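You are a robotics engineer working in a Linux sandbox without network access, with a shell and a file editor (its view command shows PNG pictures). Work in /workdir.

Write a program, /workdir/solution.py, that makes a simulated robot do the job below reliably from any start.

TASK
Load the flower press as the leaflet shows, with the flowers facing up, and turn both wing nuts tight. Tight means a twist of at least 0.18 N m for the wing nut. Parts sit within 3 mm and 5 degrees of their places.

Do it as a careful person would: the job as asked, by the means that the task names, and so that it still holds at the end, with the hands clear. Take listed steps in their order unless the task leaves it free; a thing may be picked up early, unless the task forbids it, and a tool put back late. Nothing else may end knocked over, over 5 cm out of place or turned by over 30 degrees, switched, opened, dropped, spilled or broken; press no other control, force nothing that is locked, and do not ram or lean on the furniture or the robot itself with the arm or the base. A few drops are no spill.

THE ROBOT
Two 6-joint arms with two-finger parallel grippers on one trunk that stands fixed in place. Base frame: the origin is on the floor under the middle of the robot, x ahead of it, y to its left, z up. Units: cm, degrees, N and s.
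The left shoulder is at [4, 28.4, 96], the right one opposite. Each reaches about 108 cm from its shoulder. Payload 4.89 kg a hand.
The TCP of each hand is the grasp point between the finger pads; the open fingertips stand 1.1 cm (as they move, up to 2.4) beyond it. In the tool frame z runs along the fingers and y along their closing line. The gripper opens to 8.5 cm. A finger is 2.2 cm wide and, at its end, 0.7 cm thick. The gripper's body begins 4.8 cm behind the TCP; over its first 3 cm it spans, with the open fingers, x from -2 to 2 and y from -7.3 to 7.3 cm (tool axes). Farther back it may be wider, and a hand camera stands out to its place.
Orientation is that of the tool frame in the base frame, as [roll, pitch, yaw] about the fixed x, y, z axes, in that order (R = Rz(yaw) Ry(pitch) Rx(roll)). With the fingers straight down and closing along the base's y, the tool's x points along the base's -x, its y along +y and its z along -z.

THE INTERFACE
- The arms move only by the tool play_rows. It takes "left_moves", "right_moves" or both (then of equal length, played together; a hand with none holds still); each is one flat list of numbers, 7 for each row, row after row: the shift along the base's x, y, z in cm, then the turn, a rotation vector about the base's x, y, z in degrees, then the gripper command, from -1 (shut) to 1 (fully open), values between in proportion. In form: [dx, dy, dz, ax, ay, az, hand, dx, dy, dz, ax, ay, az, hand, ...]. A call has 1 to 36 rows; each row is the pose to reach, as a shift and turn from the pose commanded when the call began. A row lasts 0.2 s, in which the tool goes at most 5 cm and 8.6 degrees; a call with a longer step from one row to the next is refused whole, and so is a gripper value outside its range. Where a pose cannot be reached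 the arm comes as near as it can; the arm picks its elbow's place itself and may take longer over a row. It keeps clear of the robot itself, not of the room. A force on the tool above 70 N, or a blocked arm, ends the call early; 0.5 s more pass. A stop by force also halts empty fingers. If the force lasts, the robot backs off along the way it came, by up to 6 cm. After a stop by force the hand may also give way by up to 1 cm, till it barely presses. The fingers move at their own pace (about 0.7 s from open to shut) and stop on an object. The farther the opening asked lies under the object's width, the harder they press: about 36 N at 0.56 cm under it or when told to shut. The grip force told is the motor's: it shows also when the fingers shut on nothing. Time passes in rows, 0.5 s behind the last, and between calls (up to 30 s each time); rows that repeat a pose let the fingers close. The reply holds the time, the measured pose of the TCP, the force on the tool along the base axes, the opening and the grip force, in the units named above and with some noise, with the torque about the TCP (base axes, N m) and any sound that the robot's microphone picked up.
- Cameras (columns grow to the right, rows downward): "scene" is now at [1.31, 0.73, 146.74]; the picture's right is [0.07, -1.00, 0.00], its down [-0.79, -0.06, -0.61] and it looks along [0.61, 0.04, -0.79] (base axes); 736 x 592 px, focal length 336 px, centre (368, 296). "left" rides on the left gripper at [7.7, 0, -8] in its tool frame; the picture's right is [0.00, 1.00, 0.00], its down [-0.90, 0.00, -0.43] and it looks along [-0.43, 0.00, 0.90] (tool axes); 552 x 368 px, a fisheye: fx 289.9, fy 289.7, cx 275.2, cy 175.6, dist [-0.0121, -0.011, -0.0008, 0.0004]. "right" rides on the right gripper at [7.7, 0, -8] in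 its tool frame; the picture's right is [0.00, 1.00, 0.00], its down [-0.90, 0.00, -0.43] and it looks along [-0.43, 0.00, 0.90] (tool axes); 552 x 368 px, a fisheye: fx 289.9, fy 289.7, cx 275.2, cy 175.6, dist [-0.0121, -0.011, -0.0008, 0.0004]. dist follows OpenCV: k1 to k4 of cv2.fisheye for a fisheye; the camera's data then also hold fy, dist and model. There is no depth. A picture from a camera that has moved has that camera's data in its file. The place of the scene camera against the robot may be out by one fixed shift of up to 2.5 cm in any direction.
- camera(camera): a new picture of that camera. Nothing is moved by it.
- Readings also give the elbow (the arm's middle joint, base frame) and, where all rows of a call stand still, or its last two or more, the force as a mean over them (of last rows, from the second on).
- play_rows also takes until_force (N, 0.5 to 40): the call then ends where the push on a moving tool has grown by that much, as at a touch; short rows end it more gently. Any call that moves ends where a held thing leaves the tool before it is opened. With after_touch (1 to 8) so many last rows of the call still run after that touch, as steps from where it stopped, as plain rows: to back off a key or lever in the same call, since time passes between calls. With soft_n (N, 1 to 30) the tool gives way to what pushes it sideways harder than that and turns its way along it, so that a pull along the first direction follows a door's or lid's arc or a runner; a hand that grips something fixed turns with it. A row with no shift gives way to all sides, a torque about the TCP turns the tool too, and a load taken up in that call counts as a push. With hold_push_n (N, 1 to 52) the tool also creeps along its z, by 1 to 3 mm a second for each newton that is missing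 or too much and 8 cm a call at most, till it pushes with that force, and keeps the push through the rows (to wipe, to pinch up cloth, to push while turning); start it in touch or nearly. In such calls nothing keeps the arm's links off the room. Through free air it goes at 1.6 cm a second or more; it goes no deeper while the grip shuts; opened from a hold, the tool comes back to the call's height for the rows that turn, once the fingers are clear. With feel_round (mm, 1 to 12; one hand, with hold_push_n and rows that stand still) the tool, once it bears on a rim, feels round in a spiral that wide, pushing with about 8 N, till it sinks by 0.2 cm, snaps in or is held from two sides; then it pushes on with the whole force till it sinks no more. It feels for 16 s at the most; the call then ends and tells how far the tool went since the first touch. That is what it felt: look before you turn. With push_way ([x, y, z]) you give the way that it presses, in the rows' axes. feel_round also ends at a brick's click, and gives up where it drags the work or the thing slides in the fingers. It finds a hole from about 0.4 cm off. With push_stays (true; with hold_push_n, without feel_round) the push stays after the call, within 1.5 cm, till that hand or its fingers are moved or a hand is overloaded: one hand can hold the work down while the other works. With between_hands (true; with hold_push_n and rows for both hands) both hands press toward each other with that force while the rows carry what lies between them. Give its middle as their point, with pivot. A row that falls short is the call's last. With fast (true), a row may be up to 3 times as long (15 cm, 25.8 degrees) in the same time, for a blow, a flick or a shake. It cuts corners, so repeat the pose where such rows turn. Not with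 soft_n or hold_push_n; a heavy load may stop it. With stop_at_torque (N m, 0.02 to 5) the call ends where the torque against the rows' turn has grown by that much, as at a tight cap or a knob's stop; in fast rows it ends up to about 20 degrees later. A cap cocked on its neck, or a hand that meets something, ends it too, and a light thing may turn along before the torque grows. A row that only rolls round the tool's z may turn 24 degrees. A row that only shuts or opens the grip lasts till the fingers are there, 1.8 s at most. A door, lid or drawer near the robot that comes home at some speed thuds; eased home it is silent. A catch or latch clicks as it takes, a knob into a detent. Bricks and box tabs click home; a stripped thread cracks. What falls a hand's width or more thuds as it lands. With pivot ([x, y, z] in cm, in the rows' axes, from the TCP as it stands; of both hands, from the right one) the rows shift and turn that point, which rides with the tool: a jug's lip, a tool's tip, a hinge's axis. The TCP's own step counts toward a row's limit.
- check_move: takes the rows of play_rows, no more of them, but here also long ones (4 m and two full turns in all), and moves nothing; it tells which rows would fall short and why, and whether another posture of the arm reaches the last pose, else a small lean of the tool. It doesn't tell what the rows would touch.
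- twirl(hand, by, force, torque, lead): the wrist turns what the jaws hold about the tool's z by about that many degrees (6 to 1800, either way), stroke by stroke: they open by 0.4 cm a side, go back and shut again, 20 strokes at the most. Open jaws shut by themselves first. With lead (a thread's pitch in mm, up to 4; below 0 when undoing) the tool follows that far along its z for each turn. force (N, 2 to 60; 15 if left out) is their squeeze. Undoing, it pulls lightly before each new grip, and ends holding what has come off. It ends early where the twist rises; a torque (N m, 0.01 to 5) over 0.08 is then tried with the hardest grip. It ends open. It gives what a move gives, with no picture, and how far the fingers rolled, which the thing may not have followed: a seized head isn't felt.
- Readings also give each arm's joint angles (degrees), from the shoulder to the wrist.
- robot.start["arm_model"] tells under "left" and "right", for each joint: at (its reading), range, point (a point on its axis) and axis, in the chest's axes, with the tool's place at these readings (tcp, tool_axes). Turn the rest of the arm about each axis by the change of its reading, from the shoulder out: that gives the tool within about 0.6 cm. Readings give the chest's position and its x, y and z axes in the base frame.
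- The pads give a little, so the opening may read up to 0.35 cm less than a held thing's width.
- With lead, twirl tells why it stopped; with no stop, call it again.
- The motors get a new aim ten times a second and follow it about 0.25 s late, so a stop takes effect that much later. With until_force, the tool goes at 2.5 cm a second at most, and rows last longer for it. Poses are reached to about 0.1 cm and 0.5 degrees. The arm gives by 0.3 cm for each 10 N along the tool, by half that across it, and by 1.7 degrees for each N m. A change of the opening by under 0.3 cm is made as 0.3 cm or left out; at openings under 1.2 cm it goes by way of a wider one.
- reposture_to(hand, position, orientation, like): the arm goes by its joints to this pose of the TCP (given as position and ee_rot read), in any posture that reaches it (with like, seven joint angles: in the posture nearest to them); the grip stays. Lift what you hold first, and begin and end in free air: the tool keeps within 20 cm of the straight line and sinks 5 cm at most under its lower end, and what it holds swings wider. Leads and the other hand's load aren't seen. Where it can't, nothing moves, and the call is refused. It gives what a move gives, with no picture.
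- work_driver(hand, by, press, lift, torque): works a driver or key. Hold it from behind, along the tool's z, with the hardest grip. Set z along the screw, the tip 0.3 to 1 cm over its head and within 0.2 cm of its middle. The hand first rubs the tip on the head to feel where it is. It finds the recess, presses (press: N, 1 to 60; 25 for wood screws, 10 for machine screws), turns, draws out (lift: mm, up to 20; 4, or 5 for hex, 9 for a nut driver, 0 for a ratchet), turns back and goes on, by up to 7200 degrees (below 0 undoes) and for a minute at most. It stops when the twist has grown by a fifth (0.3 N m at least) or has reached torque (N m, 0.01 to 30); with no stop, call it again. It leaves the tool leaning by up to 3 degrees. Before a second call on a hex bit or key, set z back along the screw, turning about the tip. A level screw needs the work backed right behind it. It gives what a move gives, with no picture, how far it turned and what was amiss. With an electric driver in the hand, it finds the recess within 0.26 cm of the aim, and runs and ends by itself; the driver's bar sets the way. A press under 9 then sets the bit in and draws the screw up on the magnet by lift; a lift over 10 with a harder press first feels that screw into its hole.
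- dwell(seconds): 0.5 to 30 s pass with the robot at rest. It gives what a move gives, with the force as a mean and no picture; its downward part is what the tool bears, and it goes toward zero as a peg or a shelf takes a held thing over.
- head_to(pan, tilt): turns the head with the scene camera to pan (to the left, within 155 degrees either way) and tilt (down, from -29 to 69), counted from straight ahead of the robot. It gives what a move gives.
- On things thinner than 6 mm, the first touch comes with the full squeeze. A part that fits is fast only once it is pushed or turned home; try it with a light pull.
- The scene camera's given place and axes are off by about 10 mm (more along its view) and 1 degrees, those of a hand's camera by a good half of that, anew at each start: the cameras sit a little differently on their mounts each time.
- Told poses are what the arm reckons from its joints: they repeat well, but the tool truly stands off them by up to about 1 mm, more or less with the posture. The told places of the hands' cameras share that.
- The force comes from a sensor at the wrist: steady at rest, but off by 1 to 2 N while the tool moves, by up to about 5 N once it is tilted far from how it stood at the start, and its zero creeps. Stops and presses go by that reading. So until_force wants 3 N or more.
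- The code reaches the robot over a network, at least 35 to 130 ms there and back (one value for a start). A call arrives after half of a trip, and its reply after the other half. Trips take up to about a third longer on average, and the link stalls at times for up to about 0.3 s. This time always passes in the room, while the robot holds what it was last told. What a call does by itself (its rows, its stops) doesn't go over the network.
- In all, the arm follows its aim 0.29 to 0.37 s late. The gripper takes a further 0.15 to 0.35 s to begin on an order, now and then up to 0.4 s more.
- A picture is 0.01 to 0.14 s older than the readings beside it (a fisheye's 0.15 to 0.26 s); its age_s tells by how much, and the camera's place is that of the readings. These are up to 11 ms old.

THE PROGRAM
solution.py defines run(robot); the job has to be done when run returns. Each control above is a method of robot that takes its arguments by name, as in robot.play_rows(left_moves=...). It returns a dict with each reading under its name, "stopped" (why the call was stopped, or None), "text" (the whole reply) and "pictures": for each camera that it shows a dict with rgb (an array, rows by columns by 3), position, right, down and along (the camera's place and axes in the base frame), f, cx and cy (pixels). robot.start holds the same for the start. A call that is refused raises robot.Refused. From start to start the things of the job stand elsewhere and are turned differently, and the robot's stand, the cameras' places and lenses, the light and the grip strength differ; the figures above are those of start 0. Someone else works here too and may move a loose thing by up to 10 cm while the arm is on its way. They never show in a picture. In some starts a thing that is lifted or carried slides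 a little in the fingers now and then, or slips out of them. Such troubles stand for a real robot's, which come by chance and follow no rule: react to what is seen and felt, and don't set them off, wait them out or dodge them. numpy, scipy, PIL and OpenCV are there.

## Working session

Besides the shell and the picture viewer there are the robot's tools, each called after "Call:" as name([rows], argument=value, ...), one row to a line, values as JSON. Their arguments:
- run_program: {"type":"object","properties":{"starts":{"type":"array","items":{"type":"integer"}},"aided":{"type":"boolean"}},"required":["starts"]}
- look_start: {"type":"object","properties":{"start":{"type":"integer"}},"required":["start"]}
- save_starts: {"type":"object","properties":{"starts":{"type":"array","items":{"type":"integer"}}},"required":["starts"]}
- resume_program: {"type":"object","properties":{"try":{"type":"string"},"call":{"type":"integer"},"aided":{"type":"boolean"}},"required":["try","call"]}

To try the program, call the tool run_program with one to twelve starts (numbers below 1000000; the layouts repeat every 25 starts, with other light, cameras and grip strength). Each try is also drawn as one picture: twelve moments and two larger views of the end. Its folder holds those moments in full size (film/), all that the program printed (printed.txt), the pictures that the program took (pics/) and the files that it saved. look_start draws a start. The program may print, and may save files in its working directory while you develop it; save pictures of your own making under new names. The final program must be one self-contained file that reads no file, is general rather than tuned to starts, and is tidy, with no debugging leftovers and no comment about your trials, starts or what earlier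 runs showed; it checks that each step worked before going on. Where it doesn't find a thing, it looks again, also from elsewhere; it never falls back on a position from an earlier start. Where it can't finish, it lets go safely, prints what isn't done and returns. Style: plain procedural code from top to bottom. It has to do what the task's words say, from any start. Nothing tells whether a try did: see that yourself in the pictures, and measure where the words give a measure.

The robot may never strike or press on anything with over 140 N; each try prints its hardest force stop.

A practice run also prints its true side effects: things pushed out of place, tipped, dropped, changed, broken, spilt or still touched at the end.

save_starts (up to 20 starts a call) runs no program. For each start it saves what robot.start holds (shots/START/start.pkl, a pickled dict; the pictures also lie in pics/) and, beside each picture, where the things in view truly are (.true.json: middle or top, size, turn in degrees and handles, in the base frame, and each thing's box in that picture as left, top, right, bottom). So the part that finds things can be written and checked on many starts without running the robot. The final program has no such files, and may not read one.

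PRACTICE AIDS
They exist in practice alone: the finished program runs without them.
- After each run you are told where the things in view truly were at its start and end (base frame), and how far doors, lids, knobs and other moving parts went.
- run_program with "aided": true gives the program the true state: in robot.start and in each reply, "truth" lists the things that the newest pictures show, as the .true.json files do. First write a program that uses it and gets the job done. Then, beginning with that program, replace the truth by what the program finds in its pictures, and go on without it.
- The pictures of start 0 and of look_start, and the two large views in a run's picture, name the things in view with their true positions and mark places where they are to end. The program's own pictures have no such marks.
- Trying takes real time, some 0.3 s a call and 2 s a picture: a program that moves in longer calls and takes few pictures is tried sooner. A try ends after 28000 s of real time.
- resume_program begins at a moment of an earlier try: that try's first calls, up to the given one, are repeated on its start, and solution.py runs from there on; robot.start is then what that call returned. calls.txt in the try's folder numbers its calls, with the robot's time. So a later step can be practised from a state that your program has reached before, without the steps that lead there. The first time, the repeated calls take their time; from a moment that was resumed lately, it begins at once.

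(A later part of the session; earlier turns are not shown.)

```bash
cd /workdir; cat src/c_vision.py src/d_small.py
```

```text
# ---------------------------------------------------------------- pictures

def project(view, points):
    local = (np.asarray(points, float) - place(view.pose)) @ view.pose[:3, :3]
    radius = np.hypot(local[..., 0], local[..., 1]) + 1e-12
    angle = np.arctan2(radius, local[..., 2])
    bent = angle * np.polyval(view.lens, angle * angle)
    return view.centre + view.focal * local[..., :2] * (bent / radius)[..., None]


def sight_lines(view, pixels):
    flat = (pixels - view.centre) / view.focal
    angle = bent = norm(flat, axis=-1, keepdims=True) + 1e-12
    for _ in range(6):
        angle = bent / np.polyval(view.lens, angle * angle)
    return np.concatenate([flat * np.sin(angle) / bent, np.cos(angle)], -1) @ view.pose[:3, :3].T


def pick_pixels(image, pixels):
    spots = pixels.astype(np.float32).reshape(-1, pixels.shape[-2], 2)
    values = cv2.remap(image, spots[..., 0], spots[..., 1], cv2.INTER_LINEAR, borderValue=(np.nan,) * 3)
    return values.reshape(*pixels.shape[:-1], *image.shape[2:])


def sample(view, points):
    return pick_pixels(view.tint, project(view, points))


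def top_view(view, centre, radius, pitch):
    """The picture laid out on a level square around a point, and the points of that square."""
    steps = np.arange(-int(radius / pitch), int(radius / pitch) + 1) * pitch
    points = centre + steps[None, :, None] * X + steps[:, None, None] * Y
    return sample(view, points), points


def hand_boxes(tool, width):
    """What hides the view: palm, fingers and their links."""
    boxes = [(tool @ shift(-Z * 9.4), np.array([3.0, 7.0, 3.0])), (tool @ shift(-Z * 6.0), np.array([2.0, 7.0, 1.3]))]
    for side in (-1, 1):
        boxes += [(tool @ shift((0, side * (width / 2 + 0.65), tip(width) - 2.2)), np.array([1.25, 0.75, 2.3])),
                  (tool @ shift((0, side * (width / 2 + 1.6), tip(width) - 5.4)), np.array([1.9, 1.7, 2.3])),
                  (tool @ shift((0, side * (width / 4 + 3.0), tip(width) - 7.0)), np.array([1.9, 2.8, 1.7]))]
    return boxes


def make_view(picture, hand):
    """A hand's picture as log brightness, red/green and green/blue, blank where the hand hides it."""
    told = shift(carried(measured(hand), CAMERA))
    frame = np.array([picture["right"], picture["down"], picture["along"]]).T
    told[:3, :3] = Rotation.from_matrix(frame).as_matrix()
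    red, green, blue = np.log(picture["rgb"].astype(np.float32) + 6).transpose(2, 0, 1)
    view = SimpleNamespace(
        hand=hand, told=told, pose=told @ nudge(W.mount[hand]), tool=measured(hand), covers=[],
        focal=np.array([picture["f"], picture["fy"]]), centre=np.array([picture["cx"], picture["cy"]]),
        lens=[*picture["dist"][::-1], 1.0], tint=np.dstack([(red + green + blue) / 3, red - green, green - blue]))
    pixels = np.dstack(np.meshgrid(np.arange(red.shape[1]), np.arange(red.shape[0])))[::2, ::2]
    hidden = screened(place(view.pose), 30 * sight_lines(view, pixels), hand_boxes(view.tool, opening(hand)))
    view.tint[cv2.resize(hidden.astype(np.uint8), red.shape[::-1]) > 0] = np.nan
    return view


def look(hand):
    return make_view(W.robot.camera(camera=hand)["pictures"][hand], hand)


def vantage(hand, target, height, yaws, ahead=12.0, tilts=(0, -12, 12, -24, 24, 34)):
    """The easiest pose that has the camera that high over a target, which lies that far ahead of the fingers' line."""
    best = np.inf, None
    for tilt, lean, (rank, yaw) in product(tilts, (0, -12, 12), enumerate(yaws)):
        cost = abs(tilt - tilts[0]) / 8 + abs(lean) / 6 + rank / 20
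        if cost >= best[0]:
            continue
        pose = down(yaw, tilt, lean)
        sight = carried(pose, (-sind(ahead), 0, cosd(ahead)))
        pose = shift(target + sight * height / sight[2] - carried(pose, CAMERA)) @ pose
        parts = carried(pose, np.vstack([fingers(0.0), fingers(FULL_OPEN), load(hand)]))
        if gaps(parts, W.obstacles).min() > 1.2:
            best = cheapest([best, (cost + strain(hand, pose), pose)])
    return best


def yaws_from(hand):
    """All headings, the nearest to the hand's present one first."""
    return swing_and_yaw(W.aim[hand])[1] + np.array([0, 30, -30, 60, -60, 90, -90, 120, -120, 150, -150, 180])


def look_at(hand, target, height, yaws=None, width=None, **how):
    """Takes a picture of a target from about that high, or from higher where the hand has no room."""
    for rise in (0, 3, 7):
        cost, pose = vantage(hand, target, height + rise, yaws_from(hand) if yaws is None else yaws, **how)
        if np.isfinite(cost):
            travel(hand, pose, width)
            return look(hand)
    raise Trouble(f"the {hand} camera can't get there")


def look_round(hand, target, yaw, turns):
    """Close pictures of a small thing from several sides."""
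    views = []
    for turn in turns:
        with suppress(Trouble):
            views.append(look_at(hand, target, 14, yaw + turn + np.array([0, 25, -25, 50, -50]), FULL_OPEN, ahead=27))
    if len(views) < 2:
        raise Trouble(f"the {hand} camera can't get round it")
    return views


def nearer_hand(target):
    return min(HANDS, key=lambda hand: vantage(hand, target, 22, yaws_from(hand))[0] + 0.5 * (hand != W.worker))


# ---------------------------------------------------------------- outlines

def box_outline(size, eye):
    """Points on a box's silhouette from an eye in its frame, with their outward and running directions."""
    rows = []
    for axis, sign in product((0, 1), (-1, 1)):
        outward, running = sign * np.eye(3)[axis], np.eye(3)[1 - axis]
        height = 0.0 if eye @ outward > size[axis] / 2 else size[2]
        half = size[1 - axis] / 2 - 0.2
        for along in np.linspace(-half, half, 36):
            rows.append([outward * size[axis] / 2 + running * along + Z * height, outward, running])
    return np.array(rows)


def circle_outline(centre, radius, count, sign=1):
    return np.stack([centre + radius * ring(count), sign * ring(count), np.cross(Z, ring(count))], 1)


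def base_outline(eye):
    """The base's silhouette and those of its bare bolts."""
    rows = list(box_outline(BASE, eye))
    for foot in (X * side * BOLT_X for side in SIDES if side not in W.nuts):
        away = (foot - eye) * (1, 1, 0) / norm((foot - eye)[:2])
        for side, height in product(SIDES, np.linspace(max(stack_height() + 0.5, 4.3), BOLT_TOP - 0.2, 6)):
            outward = side * np.cross(Z, away)
            rows.append([foot + BOLT_RADIUS * outward + Z * height, outward, Z])
        end = circle_outline(foot + Z * (BOLT_TOP - 0.08), BOLT_RADIUS, 20)
        rows += list(end[end[:, 1] @ away > 0.5])
    return np.array(rows)


def top_outline(eye):
    """The upper edges of the top layer."""
    rows = box_outline(BLOTTER * (1, 1, 0), eye)
    rows[:, 0, 2] = stack_height()
    return rows


def press_outline(eye):
    return np.vstack([base_outline(eye)] + [top_outline(eye)] * bool(W.stack))


def card_outline(kind):
    size = size_of(kind)
    holes = [circle_outline(X * x + Z * size[2], HOLE_RADIUS, 18, -1) for x in (-BOLT_X, BOLT_X)]
    return lambda eye: np.vstack([box_outline(size, eye), *holes])


def washer_outline(eye):
    rim = circle_outline(Z * WASHER[2], WASHER[0] / 2, 48)
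    rim[:, 0, 2] *= rim[:, 1] @ eye < WASHER[0] / 2
    return rim


def crossings(view, pose, outline, reach):
    """Where the picture's edges cross an outline, and how strong they are."""
    model = outline(carried(inv(pose), place(view.pose)))
    points = carried(pose, model[:, 0])
    pixels = project(view, points)
    running = project(view, carried(pose, model[:, 0] + 0.01 * model[:, 2])) - pixels
    outward = project(view, carried(pose, model[:, 0] + 0.01 * model[:, 1])) - pixels
    running /= norm(running, axis=1, keepdims=True)
    normals = running[:, ::-1] * (1, -1)
    normals *= np.sign((normals * outward).sum(1, keepdims=True))
    span = max(2.0, reach * view.focal[0] / norm(place(pose) - place(view.pose)))
    offsets = np.arange(-int(2 * span) - 3, int(2 * span) + 4) / 2
    across = pixels[:, None] + offsets[:, None] * normals[:, None]
    profile = np.mean([pick_pixels(view.tint, across + k * running[:, None]) for k in (-1, 0, 1)], 0)
    steps = norm((profile[:, 4:] - profile[:, :-4]) * (1.0, 1.5, 1.2), axis=-1)
    offsets = offsets[2:-2]
    seen = ~np.isnan(steps).any(1) & ~screened(place(view.pose), points - place(view.pose), view.covers)
    steps = steps[seen]
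    peak = (steps * np.exp(-0.5 * (offsets / span) ** 2))[:, 1:-1].argmax(1) + 1
    before, size, after = (steps[np.arange(len(steps)), peak + k] for k in (-1, 0, 1))
    found = offsets[peak] + 0.5 * np.clip((after - before) / (2 * np.maximum(2 * size - before - after, 1e-4)), -2, 2)
    return SimpleNamespace(points=model[seen, 0], endwise=np.abs(model[seen, 1, 0]) > 0.7, normals=normals[seen],
                           pixels=pixels[seen] + found[:, None] * normals[seen], sizes=size)


def misses(view, pose, edges):
    return ((project(view, carried(pose, edges.points)) - edges.pixels) * edges.normals).sum(1)


def descend(residuals, free, freedom, sizes, scale):
    """Robust least squares, with each unknown held to about its freedom."""
    weights = np.clip(sizes / 0.15, 0, 1)
    for _ in range(4):
        miss = residuals(free)
        slopes = np.array([residuals(free + 1e-3 * unit) - miss for unit in np.eye(len(free))]).T / 1e-3
        trust = weights / (1 + (miss / scale) ** 2)
        free = free - np.linalg.solve(slopes.T @ (trust[:, None] * slopes) + np.diag(freedom ** -2.0),
                                      slopes.T @ (trust * miss) + free / freedom ** 2)
    return free


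def fit(views, pose, outline, freedom, reaches=(0.6, 0.35, 0.2, 0.12), needed=40, apart=False):
    """The pose, near the given one, whose outline lies on the pictures' edges, and the share of it that does.

    With apart, the share is that of the ends or of the sides, whichever is the lower.
    """
    def residuals(trial):
        return trial[6] + np.concatenate([misses(view, pose @ nudge(trial), edge) for view, edge in zip(views, edges)])

    free = np.zeros(7)
    for reach in reaches:
        edges = [crossings(view, pose @ nudge(free), outline, reach) for view in views]
        sizes = np.concatenate([edge.sizes for edge in edges])
        if len(sizes) < needed:
            return pose, 0.0
        free = descend(residuals, free, np.append(freedom, 0.3), sizes, max(0.5, 4 * reach))
    met = (np.abs(residuals(free)) < 1.0 + 0.3 * apart) & (sizes > 0.05)
    endwise = np.concatenate([edge.endwise for edge in edges]) & apart
    return pose @ nudge(free), min(met[group].mean() for group in (endwise, ~endwise) if group.sum() >= 8)


def best_fit(views, guesses, outline, freedom, **how):
    """The best of the fits from several first guesses."""
    best = guesses[0], -1.0
    for guess in guesses:
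        best = max(best, fit(views, guess, outline, freedom, **how), key=lambda found: found[1])
        if best[1] > 0.9:
            break
    return best


def find_oblongs(view, centre, radius, size, least=2.6):
    """Poses of level oblongs of a size whose tops lie at the centre's height, best first."""
    pitch = 0.25
    image, points = top_view(view, centre, radius + size[0] / 2 + 1, pitch)
    middle = (len(image) - 1) / 2
    half_length, half_width = (int(round(side / 2 / pitch)) for side in size[:2])
    near = norm(points - centre, axis=-1) < radius
    found = []
    for yaw in range(0, 180, 3):
        spin = cv2.getRotationMatrix2D((middle, middle), yaw, 1)
        turned = cv2.warpAffine(image, spin, image.shape[:2], borderValue=(np.nan,) * 3)
        sides = []
        for axis, half, window in ((0, half_width, (2 * half_length - 3, 1)), (1, half_length, (1, 2 * half_width - 3))):
            step = np.roll(turned, 2, axis) - np.roll(turned, -2, axis)
            known = cv2.blur(np.isfinite(step[..., 0]).astype(np.float32), window)[..., None]
            step = cv2.blur(np.nan_to_num(step).clip(-0.8, 0.8), window) / np.maximum(known, 0.6)
            sides += [np.roll(step, -half, axis), -np.roll(step, half, axis)]
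        heading = sum(sides) * np.float32((0.3, 1.5, 1.5))
        heading /= np.sqrt(np.einsum("ijk,ijk->ij", heading, heading))[..., None] + 1e-6
        votes = [np.tanh(np.einsum("ijk,ijk->ij", side, heading) / 0.2) for side in sides]
        score = (sum(votes) - np.abs(votes[0] - votes[1])) * near
        for row, column in np.argwhere((score > least) & (score == cv2.dilate(score, np.ones((9, 9), np.uint8)))):
            position = carried(level(centre, yaw), points[row, column] - centre) - Z * size[2]
            found.append((score[row, column], level(position, yaw)))
    best = []
    for _, pose in sorted(found, key=lambda option: -option[0]):
        if all(norm(place(pose) - place(kept)) > 3.0 for kept in best):
            best.append(pose)
    return best


def kind_of(view, pose, size):
    """The kind of layer whose colour and print an oblong has, or None."""
    outline = box_outline(size * (1, 1, 0), Z)
    rim = sample(view, carried(pose, outline[:, 0] - 0.35 * outline[:, 1] + Z * size[2]))
    middle = sample(view, carried(pose, list(product(np.linspace(-6, 6, 25), (-0.8, 0, 0.8), size[2:]))))
    rim, middle = (values[np.isfinite(values).all(1), 1:] for values in (rim, middle))
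    if len(rim) < 40 or len(middle) < 12:
        return None
    colour = np.median(rim, 0)
    looks = np.append(colour, np.percentile(norm(middle - colour, axis=1), 70))
    unlike, kind = cheapest((norm((looks - usual) * (1.0, 0.6, 0.3)), kind) for kind, usual in LOOKS.items())
    return kind if unlike < 0.25 else None


# ---------------------------------------------------------------- washers and nuts in pictures

def wood_tint(view):
    """The board's green/blue in a picture."""
    spots = np.array(list(product(np.linspace(-0.45, 0.45, 40), np.linspace(-0.45, 0.45, 20), [0]))) * (*BOARD, 0)
    values = sample(view, carried(W.board, spots))[:, 2]
    return np.nanmedian(values) if np.isfinite(values).any() else np.nan


def goldness(view, tint):
    """1 for the nuts' brass, -1 for anything else, 0 where nothing is seen."""
    return np.nan_to_num(np.clip((tint[..., 2] - wood_tint(view) - 0.3) / 0.15, -1, 1))


def nut_spots(view, centre, radius):
    """The middles of clearly brass patches that are about as large as a nut."""
    pitch = 0.15
    image, points = top_view(view, centre, radius, pitch)
    gold = cv2.morphologyEx((goldness(view, image) > 0).astype(np.uint8), cv2.MORPH_CLOSE, np.ones((4, 4)))
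    count, labels, stats, _ = cv2.connectedComponentsWithStats(gold)
    patches = [labels == label for label in range(1, count)
               if 1.3 < stats[label, 4] * pitch ** 2 < 11 and stats[label, 2:4].max() * pitch < 7.5]
    return [points[patch].mean(0) for patch in patches if np.nanpercentile(image[patch, 2], 80) > wood_tint(view) + 0.65]


def washer_spots(view, centre, radius):
    """The middles of grey discs as large as a washer."""
    pitch = 0.15
    image, points = top_view(view, centre, radius, pitch)
    image = cv2.blur(np.nan_to_num(image - (0, 0, wood_tint(view))).astype(np.float32), (2, 2))
    inside, outside = (np.array([np.roll(image, np.rint(way[:2] * reach / pitch).astype(int), (0, 1))
                                 for way in ring(12)]) for reach in (0.8, 1.45))
    steps = (inside - outside) * np.float32((0.4, 1.5, 1.5))
    heading = steps.sum(0)
    heading /= norm(heading, axis=-1, keepdims=True) + 1e-6
    score = np.tanh((steps * heading).sum(-1) / 0.15).mean(0) * (inside[..., 2].mean(0) < -0.12)
    spots = []
    for row, column in np.argwhere((score > 0.7) & (score == cv2.dilate(score, np.ones((15, 15), np.uint8)))):
        pose, share = fit([view], level(points[row, column]), washer_outline, (1, 1, 0.3, 0.1, 0.1, 0.01),
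                          (0.3, 0.2, 0.12), needed=30)
        spots += [place(pose)] * bool(share > 0.86)
    return spots


def meeting_point(views, points, near):
    """Where the sight lines from the views to their points meet; near settles what they leave open."""
    matrix, vector = 0.01 * np.eye(3), 0.01 * near
    for view, point in zip(views, points):
        along = (point - place(view.pose)) / norm(point - place(view.pose))
        across = np.eye(3) - np.outer(along, along)
        matrix, vector = matrix + across, vector + across @ point
    return np.linalg.solve(matrix, vector)


def pinpoint(views, spots_in, near):
    """The place of the small thing that is nearest to a point, if two views or more show it, or None."""
    sightings = [(view, min(spots, key=lambda spot: norm(spot - near)))
                 for view in views for spots in [spots_in(view, near, 6)] if spots]
    return meeting_point(*zip(*sightings), near) if len(sightings) > 1 else None


def nut_windows(views, centre, zoom=3):
    """Enlarged cuts of the views round a point, as goldness."""
    windows = []
    for view in views:
        half = 2.9 * view.focal[0] / norm(centre - place(view.pose))
        corner, steps = project(view, centre) - half, np.arange(0, 2 * half, 1 / zoom)
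        gold = goldness(view, pick_pixels(view.tint, corner + np.dstack(np.meshgrid(steps, steps))))
        windows.append((view, corner, zoom, gold.astype(np.float32), np.maximum(gold, 0).sum() + 1))
    return windows


def nut_overlap(windows, pose, pieces=nut_pieces()):
    """How well a nut at a pose covers the brass in the windows and nothing else; 1 at best."""
    shares = []
    for view, corner, zoom, gold, area in windows:
        mask = np.zeros(gold.shape, np.uint8)
        for piece in pieces:
            pixels = (project(view, carried(pose, piece)) - corner) * zoom * 16
            cv2.fillConvexPoly(mask, cv2.convexHull(pixels.astype(np.int32)), 1, shift=4)
        shares.append(cv2.mean(gold, mask)[0] * cv2.countNonZero(mask) / area)
    return np.mean(shares)


def refine_nut(windows, pose, freedom):
    """The pose near the given one, within about the freedom, that matches the windows best, and how well."""
    def moved(free):
        six = np.zeros(6)
        six[used] = free * freedom[used]
        return shift(six[:3]) @ shift(middle) @ twist(six[3:]) @ shift(-middle) @ pose

    freedom, middle = np.array(freedom, float), carried(pose, Z * HUB_RADIUS)
    used = np.flatnonzero(freedom)
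    simplex = 0.6 * np.vstack([np.zeros(len(used)), np.eye(len(used))])
    best = minimize(lambda free: 0.003 * free @ free - nut_overlap(windows, moved(free)), simplex[0], method="Nelder-Mead",
                    options={"initial_simplex": simplex, "xatol": 0.03, "fatol": 0.002, "maxfev": 300})
    return moved(best.x), nut_overlap(windows, moved(best.x))


def nut_pose(views, centre):
    """The pose of the nut at a point, standing or lying, and how well it matches the views."""
    windows = nut_windows(views, centre)
    attitudes = [twist(Z * yaw) for yaw in range(0, 180, 15)]
    attitudes += [twist(Z * yaw) @ twist(X * 90) @ twist(Z * roll) for yaw in range(0, 360, 15) for roll in (-19, 0, 19)]
    guesses = sorted((shift(centre) @ attitude @ shift(-Z * 0.8) for attitude in attitudes),
                     key=lambda pose: -nut_overlap(windows, pose))
    guesses = guesses[:3] + [next(pose for pose in guesses if (tilt_of(pose) < 45) == upright) for upright in (True, False)]
    pose, _ = max((refine_nut(windows, pose, (0.25, 0.25, 0.25, 12, 12, 15)) for pose in guesses), key=lambda found: found[1])
    if pose[2, 2] > cosd(15):
        return refine_nut(windows, level(place(pose), yaw_of(pose)), (0.15, 0.15, 0.15, 0, 0, 8))
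    pose = pose @ twist(Z * 180 * (pose[2, 1] < 0))
    return refine_nut(windows, pose, (0.15, 0.15, 0.15, 8, 8, 8))
```

```bash
cd /workdir; cat src/e_survey.py src/g_layers.py
```

```text
# ---------------------------------------------------------------- finding the kit

def cards_in(view, centre, radius):
    """The layers that a picture shows around a point, with their tops at about that point's height."""
    cards = []
    for pose in find_oblongs(view, centre, radius, BLOTTER):
        kind = kind_of(view, pose, BLOTTER)
        if kind:
            guesses = [pose @ shift(X * along) for along in (0, 0.9, -0.9)]
            pose, share = best_fit([view], guesses, card_outline(kind), (2, 2, 0.8, 2, 2, 5), needed=100)
            if share > 0.88 and kind_of(view, pose, size_of(kind)) == kind:
                sight = place(pose) - place(view.pose)
                cards.append(SimpleNamespace(kind=kind, pose=pose, lost=False, merit=-sight[2] / norm(sight) ** 2))
    return cards


def fit_base(view, pose, height_freedom=0.1):
    """Fits the outline of the press, as far as the layers on it and a held part leave it in sight."""
    held = [] if W.held is None else [box(view.tool @ W.held.grip @ shift(-Z * 0.2), size_of(W.held.kind) + 0.4)]
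    freedom = (2, 2, height_freedom, 0.02, 0.02, 5)
    for outline, reaches, margin in ((press_outline, (0.6, 0.35), -0.2), (base_outline, (0.2, 0.12), 0.4)):
        view.covers = held + [box(pose, (*BLOTTER[:2] + margin, stack_height() - 0.05))] * bool(W.stack)
        pose, share = fit([view], pose, outline, freedom, reaches, needed=24, apart=True)
    view.covers = held
    if W.stack:
        share = min(share, 0.15 + fit([view], pose, top_outline, freedom, (0.25, 0.12), needed=24)[1])
    view.covers = []
    return level(place(pose), yaw_of(pose)), share


def base_near(view, pose, height_freedom=0.1):
    """The best fit of the press from first guesses round a pose."""
    best = pose, -1.0
    for aside in tries_round(0.45)[1:6]:
        if best[1] < 0.9:
            best = max(best, fit_base(view, pose @ shift(aside), height_freedom), key=lambda found: found[1])
    return best


def base_in(view, centre, radius):
    """The pose of the press's base, if a picture shows it, or the layer on top of it, around a point."""
    best = None, 0.72
    for size in [BASE] + [np.append(BLOTTER[:2], stack_height())] * bool(W.stack):
        for guess in find_oblongs(view, centre * (1, 1, 0) + Z * (W.top + size[2]), radius, size, least=2.2):
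            if best[1] < 0.9 and all(norm(place(guess) - place(rack)) > 8 for rack in W.racks):
                pose, share = base_near(view, guess, 0.3 if W.stack else 0.8)
                if share > best[1] and (W.stack or kind_of(view, pose, BASE) == "plate"):
                    best = pose, share
    return best[0]


def note_base(pose):
    """Takes over a measured pose, keeping the base's way round."""
    W.base = level((*place(pose)[:2], W.top), yaw_of(pose) + 180 * (pose[:3, 0] @ W.base[:3, 0] < 0))
    W.astray = False
    survey_obstacles()


def search_base(hand):
    """Looks for the press from higher and higher up."""
    for height in (26, 30, 34, 40):
        with suppress(Trouble):
            view = look_at(hand, place(W.base), height, yaws_from(hand) + 70, None if W.held else FULL_OPEN)
            pose = base_in(view, place(W.base), height - 8)
            if pose is not None:
                return note_base(pose)
    raise Trouble("the press is not in sight")


def note_cards(view):
    """Adds the layers that a picture shows to what is known; of two sightings of one, the closer counts."""
    for card in cards_in(view, place(view.pose) * (1, 1, 0) + Z * (W.top + RAIL[2] + BLOTTER[2]), 48):
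        same = [known for known in W.loose if norm(place(known.pose) - place(card.pose)) < 6]
        if all(card.merit > known.merit for known in same):
            W.loose = [known for known in W.loose if all(known is not one for one in same)] + [card]


def facing(pose):
    """The same oblong's pose with its y axis pointing away from the robot."""
    return pose if pose[:2, 1] @ place(pose)[:2] > 0 else pose @ twist(Z * 180)


def find_cards():
    """Looks from high up, from more and more places, till all layers are seen; gives the views."""
    scene = W.robot.start["pictures"]["scene"]
    eye, along = np.array(scene["position"]), np.array(scene["along"])
    centre = eye + along * (W.top - eye[2]) / min(along[2], -0.5)
    views = [make_view(W.robot.start["pictures"][hand], hand) for hand in HANDS]
    for W.top in W.top + np.array([0, -4, 4, -8, 8, 0]):
        for view in views:
            note_cards(view)
        if W.loose:
            break
    for count, (side, ahead) in enumerate([(20, 0), (0, 12), (0, -12), (32, -10), (32, 10), (10, 20)]):
        for hand in HANDS:
            yaw = yaw_of(facing(W.loose[0].pose)) if W.loose else -90 - 30 * count
            target = carried(level(centre, yaw), (-side * W.arm[hand].side, ahead, 0))
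            with suppress(Trouble):
                views.append(look_at(hand, target, 40, yaw + 90 + np.array([0, 30, -30]), FULL_OPEN))
                note_cards(views[-1])
        if all(len(loose(kind)) >= ORDER.count(kind) for kind in ORDER):
            return views
    raise Trouble("not all layers are in sight")


def lay_out_board():
    """The layers' racks fill the board's corners: that gives the board's place. The press stands between them."""
    cards = [card for kind in set(ORDER)
             for card in sorted(loose(kind), key=lambda card: -card.merit)[:ORDER.count(kind)]]
    heading = np.degrees(np.angle(sum(np.exp(2j * np.radians(yaw_of(card.pose))) for card in cards))) / 2
    spots = carried(twist(-Z * heading), [place(card.pose) for card in cards])
    middle = carried(twist(Z * heading), (spots.min(0) + spots.max(0)) / 2)
    W.board = facing(level((*middle[:2], W.top), heading))
    for card in cards:
        yaw = yaw_of(card.pose) + 180 * (card.pose[:3, 0] @ W.board[:3, 0] < 0)
        card.pose = level((*place(card.pose)[:2], W.top + RAIL[2]), yaw)
    W.loose, W.racks = cards, [card.pose for card in cards]
    W.base = W.board
    search_base(nearer_hand(place(W.board)))


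def adjust(hand, seen):
    """Fits the camera's seat on its hand and the layers' poses together to the edges seen."""
    def residuals(trial):
        for view, _, _ in seen:
            view.pose = view.told @ nudge(trial[1:7])
        poses = {index: W.loose[index].pose @ nudge(trial[7 + 6 * rank:]) for rank, index in enumerate(used)}
        return trial[0] + np.concatenate([misses(view, poses[index], edges) for view, index, edges in seen])

    used = sorted({index for _, index, _ in seen})
    freedom = np.array([0.3, 0.5, 0.5, 0.5, 0.6, 0.6, 0.6] + [2, 2, 2, 0.1, 0.1, 3] * len(used))
    free = np.concatenate([[0], W.mount[hand], np.zeros(6 * len(used))])
    for scale in (8.0, 2.0, 0.7):
        free = descend(residuals, free, freedom, np.concatenate([edges.sizes for _, _, edges in seen]), scale)
    W.mount[hand] = free[1:7]
    for rank, index in enumerate(used):
        W.loose[index].pose = W.loose[index].pose @ nudge(free[7 + 6 * rank:])
    return [W.loose[index] for index in used]


def cards_seen(hand, views, centre):
    """The edges of the known layers around a point in each of the views."""
    seen = []
    for view in views:
        view.pose = view.told @ nudge(W.mount[hand])
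        found = cards_in(view, centre + Z * BLOTTER[2], 14)
        for index, card in enumerate(W.loose):
            if norm(place(card.pose) - centre) < 12:
                same = [one.pose for one in found if norm(place(one.pose) - place(card.pose)) < 3.5]
                guess = shift(place(same[0])) @ axes(card.pose) if same else card.pose
                pose, share = fit([view], guess, card_outline(card.kind), (2, 2, 1, 2, 2, 3), needed=90)
                if share > 0.9:
                    seen.append((view, index, crossings(view, pose, card_outline(card.kind), 0.12)))
    return seen


def calibrate(hand):
    """Finds how a camera sits on its hand from views of some layers in many poses; gives the board's height."""
    def discomfort(card):
        return (abs(norm((place(card.pose) - W.arm[hand].root)[:2]) - 55)
                + 1.5 * abs(carried(inv(W.board), place(card.pose))[1] + 3) + 30 * (card.kind == "plate"))

    for card in sorted(W.loose, key=discomfort)[:4]:
        centre, views = place(card.pose), []
        heading = yaw_ahead(hand, centre)
        for yaw, tilt, height in ((140, -22, 17), (90, 14, 20), (45, -24, 24), (0, 18, 17), (0, -20, 15),
                                  (-45, 0, 22), (-90, -24, 16), (-140, 12, 22)):
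            with suppress(Trouble):
                views.append(look_at(hand, centre, height, heading + yaw + np.array([0, 20, -20]), FULL_OPEN,
                                     ahead=18, tilts=(tilt, 0)))
        for enough in (2, 3, 6):
            seen = cards_seen(hand, views, centre)
            if len({id(view) for view, _, _ in seen}) < enough:
                break
            used = adjust(hand, seen)
        else:
            return min(one.pose[2, 3] for one in used) - RAIL[2]
    raise Trouble(f"the {hand} camera could not be calibrated")


def survey():
    """Finds the board, the base and the layers, and calibrates both hand cameras on them."""
    views = find_cards()
    lay_out_board()
    W.top = np.mean([calibrate(hand) for hand in HANDS])
    for card in W.loose:
        card.merit /= 2
    for view in views:
        view.pose = view.told @ nudge(W.mount[view.hand])
        note_cards(view)
    lay_out_board()


# ---------------------------------------------------------------- the layers

CARD_SPREAD = 7.2


def card_grip(card, yaw, tilt=0.0, lean=0.0, offset=0.0):
    """The tool's pose in a layer's frame for a grip across its width, as deep as the board allows."""
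    room = card.pose[2, 3] - W.top + 0.05 - 1.1 * abs(sind(tilt)) - 3.4 * abs(sind(lean))
    depth = min(0.75 - size_of(card.kind)[2], room)
    return level(-Z * depth, yaw) @ shift(X * (offset - 1.0)) @ down(0, tilt, lean) @ shift(-Z * tip(BLOTTER[1]))


def on_rack(card):
    return tilt_of(card.pose) < 2.5 and any(
        abs(off[0]) < 3 and abs(off[1]) < 1.5 and abs(off[2]) < 0.25
        for off in (carried(inv(rack), place(card.pose)) for rack in W.racks))


def on_stack(card):
    """Whether a layer has both its holes on the bolts and is too far down to be taken alone."""
    off = inv(W.base) @ card.pose
    return norm(place(off)[:2]) < 0.6 and abs(off[1, 0]) < sind(3) and abs(off[2, 3] - stack_height()) < 0.6


def plan_direct(card):
    """The best way to carry a layer straight onto the bolts: cost, hand, grip and the way round.

    A blotter that lies flat is pinched best with the corners of tilted fingers.
    """
    best = np.inf, None, None, None
    liked = 0 if on_rack(card) or card.kind == "plate" else 16
    for offset, tilt, hand, yaw in product((0, -2.5, 2.5, -5, 5), (0, -8, 8, -16, 16), HANDS, (0, 180)):
        grip = card_grip(card, yaw, tilt, 0, offset)
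        cost = abs(abs(tilt) - liked) / 6 + abs(offset) + 0.3 * (hand != W.worker)
        if cost < best[0]:
            cost += grip_cost(hand, card, card.pose @ grip, CARD_SPREAD)
            for way in (0, 180):
                there = strain_at(hand, W.base @ level(Z * stack_height(), way) @ grip, 9)
                best = cheapest([best, (cost + there + (way != W.way), hand, grip, way)])
    return best


def plan_staging(card):
    """The best way to bring a far layer to an empty rack first: cost, hand, grip and that rack."""
    racks = [(plan_direct(SimpleNamespace(kind=card.kind, pose=rack))[0], rack) for rack in empty_racks()]
    best = np.inf, None, None, None
    for lean, offset, tilt, hand, yaw in product((0, -5, 5), (0, -3, -5, 4, 7), (0, -10, 10, -20, 20, -27), HANDS, (0, 180)):
        grip = card_grip(card, yaw, tilt, lean, offset)
        cost = 4 + abs(tilt) / 12 + abs(lean) / 3 + abs(offset) / 4
        cost += grip_cost(hand, card, card.pose @ grip, CARD_SPREAD, 4) if cost < best[0] else np.inf
        for onward, rack in racks:
            if cost + onward < best[0]:
                best = cheapest([best, (cost + onward + strain_at(hand, rack @ grip), hand, grip, rack)])
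    return best


def note_card(card, pose):
    """Takes over a measured pose, keeping the layer's way round."""
    pose = pose @ twist(Z * 180 * (pose[:3, 0] @ card.pose[:3, 0] < 0))
    card.pose, card.lost = pose if tilt_of(pose) > 2.5 else level(place(pose), yaw_of(pose)), False
    survey_obstacles()


def fit_card(view, card, guesses):
    """A layer's pose near the guesses, however it leans, and the share of its outline seen; none if of another kind."""
    outline = card_outline(card.kind)
    pose, share = best_fit([view], guesses, outline, (2, 2, 0.5, 0.5, 2, 5))
    if share < 0.9 or not on_rack(SimpleNamespace(pose=pose)):
        leaning = [guess @ twist(lean) for lean in (0 * X, 10 * Y, -10 * Y, 14 * X, -14 * X) for guess in (pose, guesses[0])]
        pose, share = best_fit([view], leaning, outline, (2, 2, 1.5, 8, 8, 5), reaches=(0.8, 0.5, 0.3, 0.2, 0.12), needed=90)
    return pose, share * (kind_of(view, pose, size_of(card.kind)) == card.kind)


def spot_card(card, view, centre, radius, enough=0.85):
    """Looks through a picture for a layer, wherever it may lie; True if it is there."""
    known = [one.pose for one in loose(*ORDER) if one is not card]
    known += [W.base @ shift(Z * (stack_height() - BLOTTER[2]))] * (W.stack[-1:] == [card.kind])
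    best = None, 0.0
    for height in (1.4, 0.4, 2.7, 4.0, 5.5):
        for guess in find_oblongs(view, centre * (1, 1, 0) + Z * (W.top + height), radius, BLOTTER, least=2.2):
            if best[1] < 0.9 and kind_of(view, guess, BLOTTER) == card.kind:
                pose, share = fit_card(view, card, [guess @ shift(X * along) for along in (0, 0.9, -0.9)])
                if all(norm(place(pose) - place(one)) > 1.5 or abs(pose[:3, 0] @ one[:3, 1]) > 0.2 for one in known):
                    best = max(best, (pose, share), key=lambda found: found[1])
    if best[1] > enough:
        note_card(card, best[0])
    return best[1] > enough


def search_card(card):
    """Looks for a layer that is not where it was, first nearby from several sides and then all over the board."""
    targets = [place(card.pose)] * 3 + list(carried(W.board, list(product((0, -24, 24), (-6, 6), [0]))))
    for count, target in enumerate(targets):
        hand = nearer_hand(target)
        with suppress(Trouble):
            view = look_at(hand, target, 30, yaws_from(hand) + 60, FULL_OPEN)
            if spot_card(card, view, target, 22, 0.85 if count < 2 else 0.72):
                return
    raise Trouble(f"the {card.kind} layer is not in sight")


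def sight_card(hand, card, grasp):
    """Measures a layer from close above; True if it lies where it was thought to."""
    before = card.pose
    yaws = swing_and_yaw(grasp)[1] + np.array([0, 30, -30, 180, 90, -90])
    view = look_at(hand, place(card.pose), 19, yaws, FULL_OPEN, ahead=22)
    pose, share = fit_card(view, card, [card.pose @ shift(aside) for aside in tries_round(0.7)[1:6]])
    if share > (0.85 if on_rack(card) else 0.7):
        note_card(card, pose)
        return norm(place(card.pose) - place(before)) < 1.5 and norm(turn_of(inv(before) @ card.pose)) < 8
    card.lost = not spot_card(card, view, place(card.pose), 12)
    return False


def thread_card(hand, way):
    """Puts the held layer's holes over the bolts and lets it down onto the stack."""
    for aside in tries_round(0.13)[:6]:
        line_up(hand, level(aside + Z * (BOLT_TOP + 0.5), way))
        grip, over = W.held.grip, W.aim[hand]
        if not lift(hand, -1.5, step=0.1, until_force=10):
            check_grip(look(hand))
            if abs(turn_of(inv(grip) @ W.held.grip)[1]) < 2.5:
                W.held.grip = grip
                lower_onto(hand, shift(Z * (stack_height() - BOLT_TOP - 0.5)) @ over @ grip, W.top + stack_height())
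                W.spread = 6.8
                let_go(hand, Z * 6)
                return
        move(hand, shift(Z * 3) @ over, step=1.0)
    raise Trouble("the layer's holes miss the bolts")


def confirm_card(hand, card, way):
    """Checks from above that the layer lies flat on the stack, and counts it as loaded."""
    seat = level(Z * stack_height(), way)
    view = look_at(hand, place(W.base @ seat), 19, None, FULL_OPEN, ahead=22)
    W.stack.append(card.kind)
    try:
        if measure_base(hand, view):
            view = look_at(hand, place(W.base @ seat), 19, None, FULL_OPEN, ahead=22)
        pose, share = fit([view], W.base @ seat, card_outline(card.kind), (1, 1, 0.5, 0.5, 2, 3), (0.25, 0.2, 0.12))
        off = inv(W.base @ seat) @ pose
        if share < 0.6 or norm(place(off)[:2]) > 0.35 or abs(off[2, 3]) > 0.5 or tilt_of(off) > 2.5:
            raise Trouble(f"the {card.kind} layer does not lie on the stack")
    except Trouble:
        W.stack.pop()
        card.lost = True
        raise
    W.way = way
    forget(card)


def load_layer(kind):
    """One go at bringing a layer of a kind onto the stack; False if it only got nearer."""
    for card in loose(kind):
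        if card.lost:
            search_card(card)
        if on_stack(card):
            top = carried(W.base, Z * (stack_height() + size_of(kind)[2]))
            card.lost = not press_flat(nearer_hand(top), top)
            if not card.lost:
                W.stack.append(kind)
                forget(card)
                survey_obstacles()
            return not card.lost
    cards = [card for card in loose(kind) if not on_rack(card)] or loose(kind)
    plans = [(*plan_direct(card), card, True) for card in cards]
    if cheapest(plans)[0] > 4:
        plans += [(*plan_staging(card), card, False) for card in cards]
    cost, hand, grip, goal, card, direct = cheapest(plans)
    if np.isinf(cost):
        card.lost = True
        raise Trouble(f"the {kind} layer is out of reach")
    if not sight_card(hand, card, card.pose @ grip):
        return False
    take(hand, card, card.pose @ grip, CARD_SPREAD, BLOTTER[1])
    if direct:
        thread_card(hand, goal)
        confirm_card(hand, card, goal)
    else:
        set_down(hand, goal)
    return direct
```

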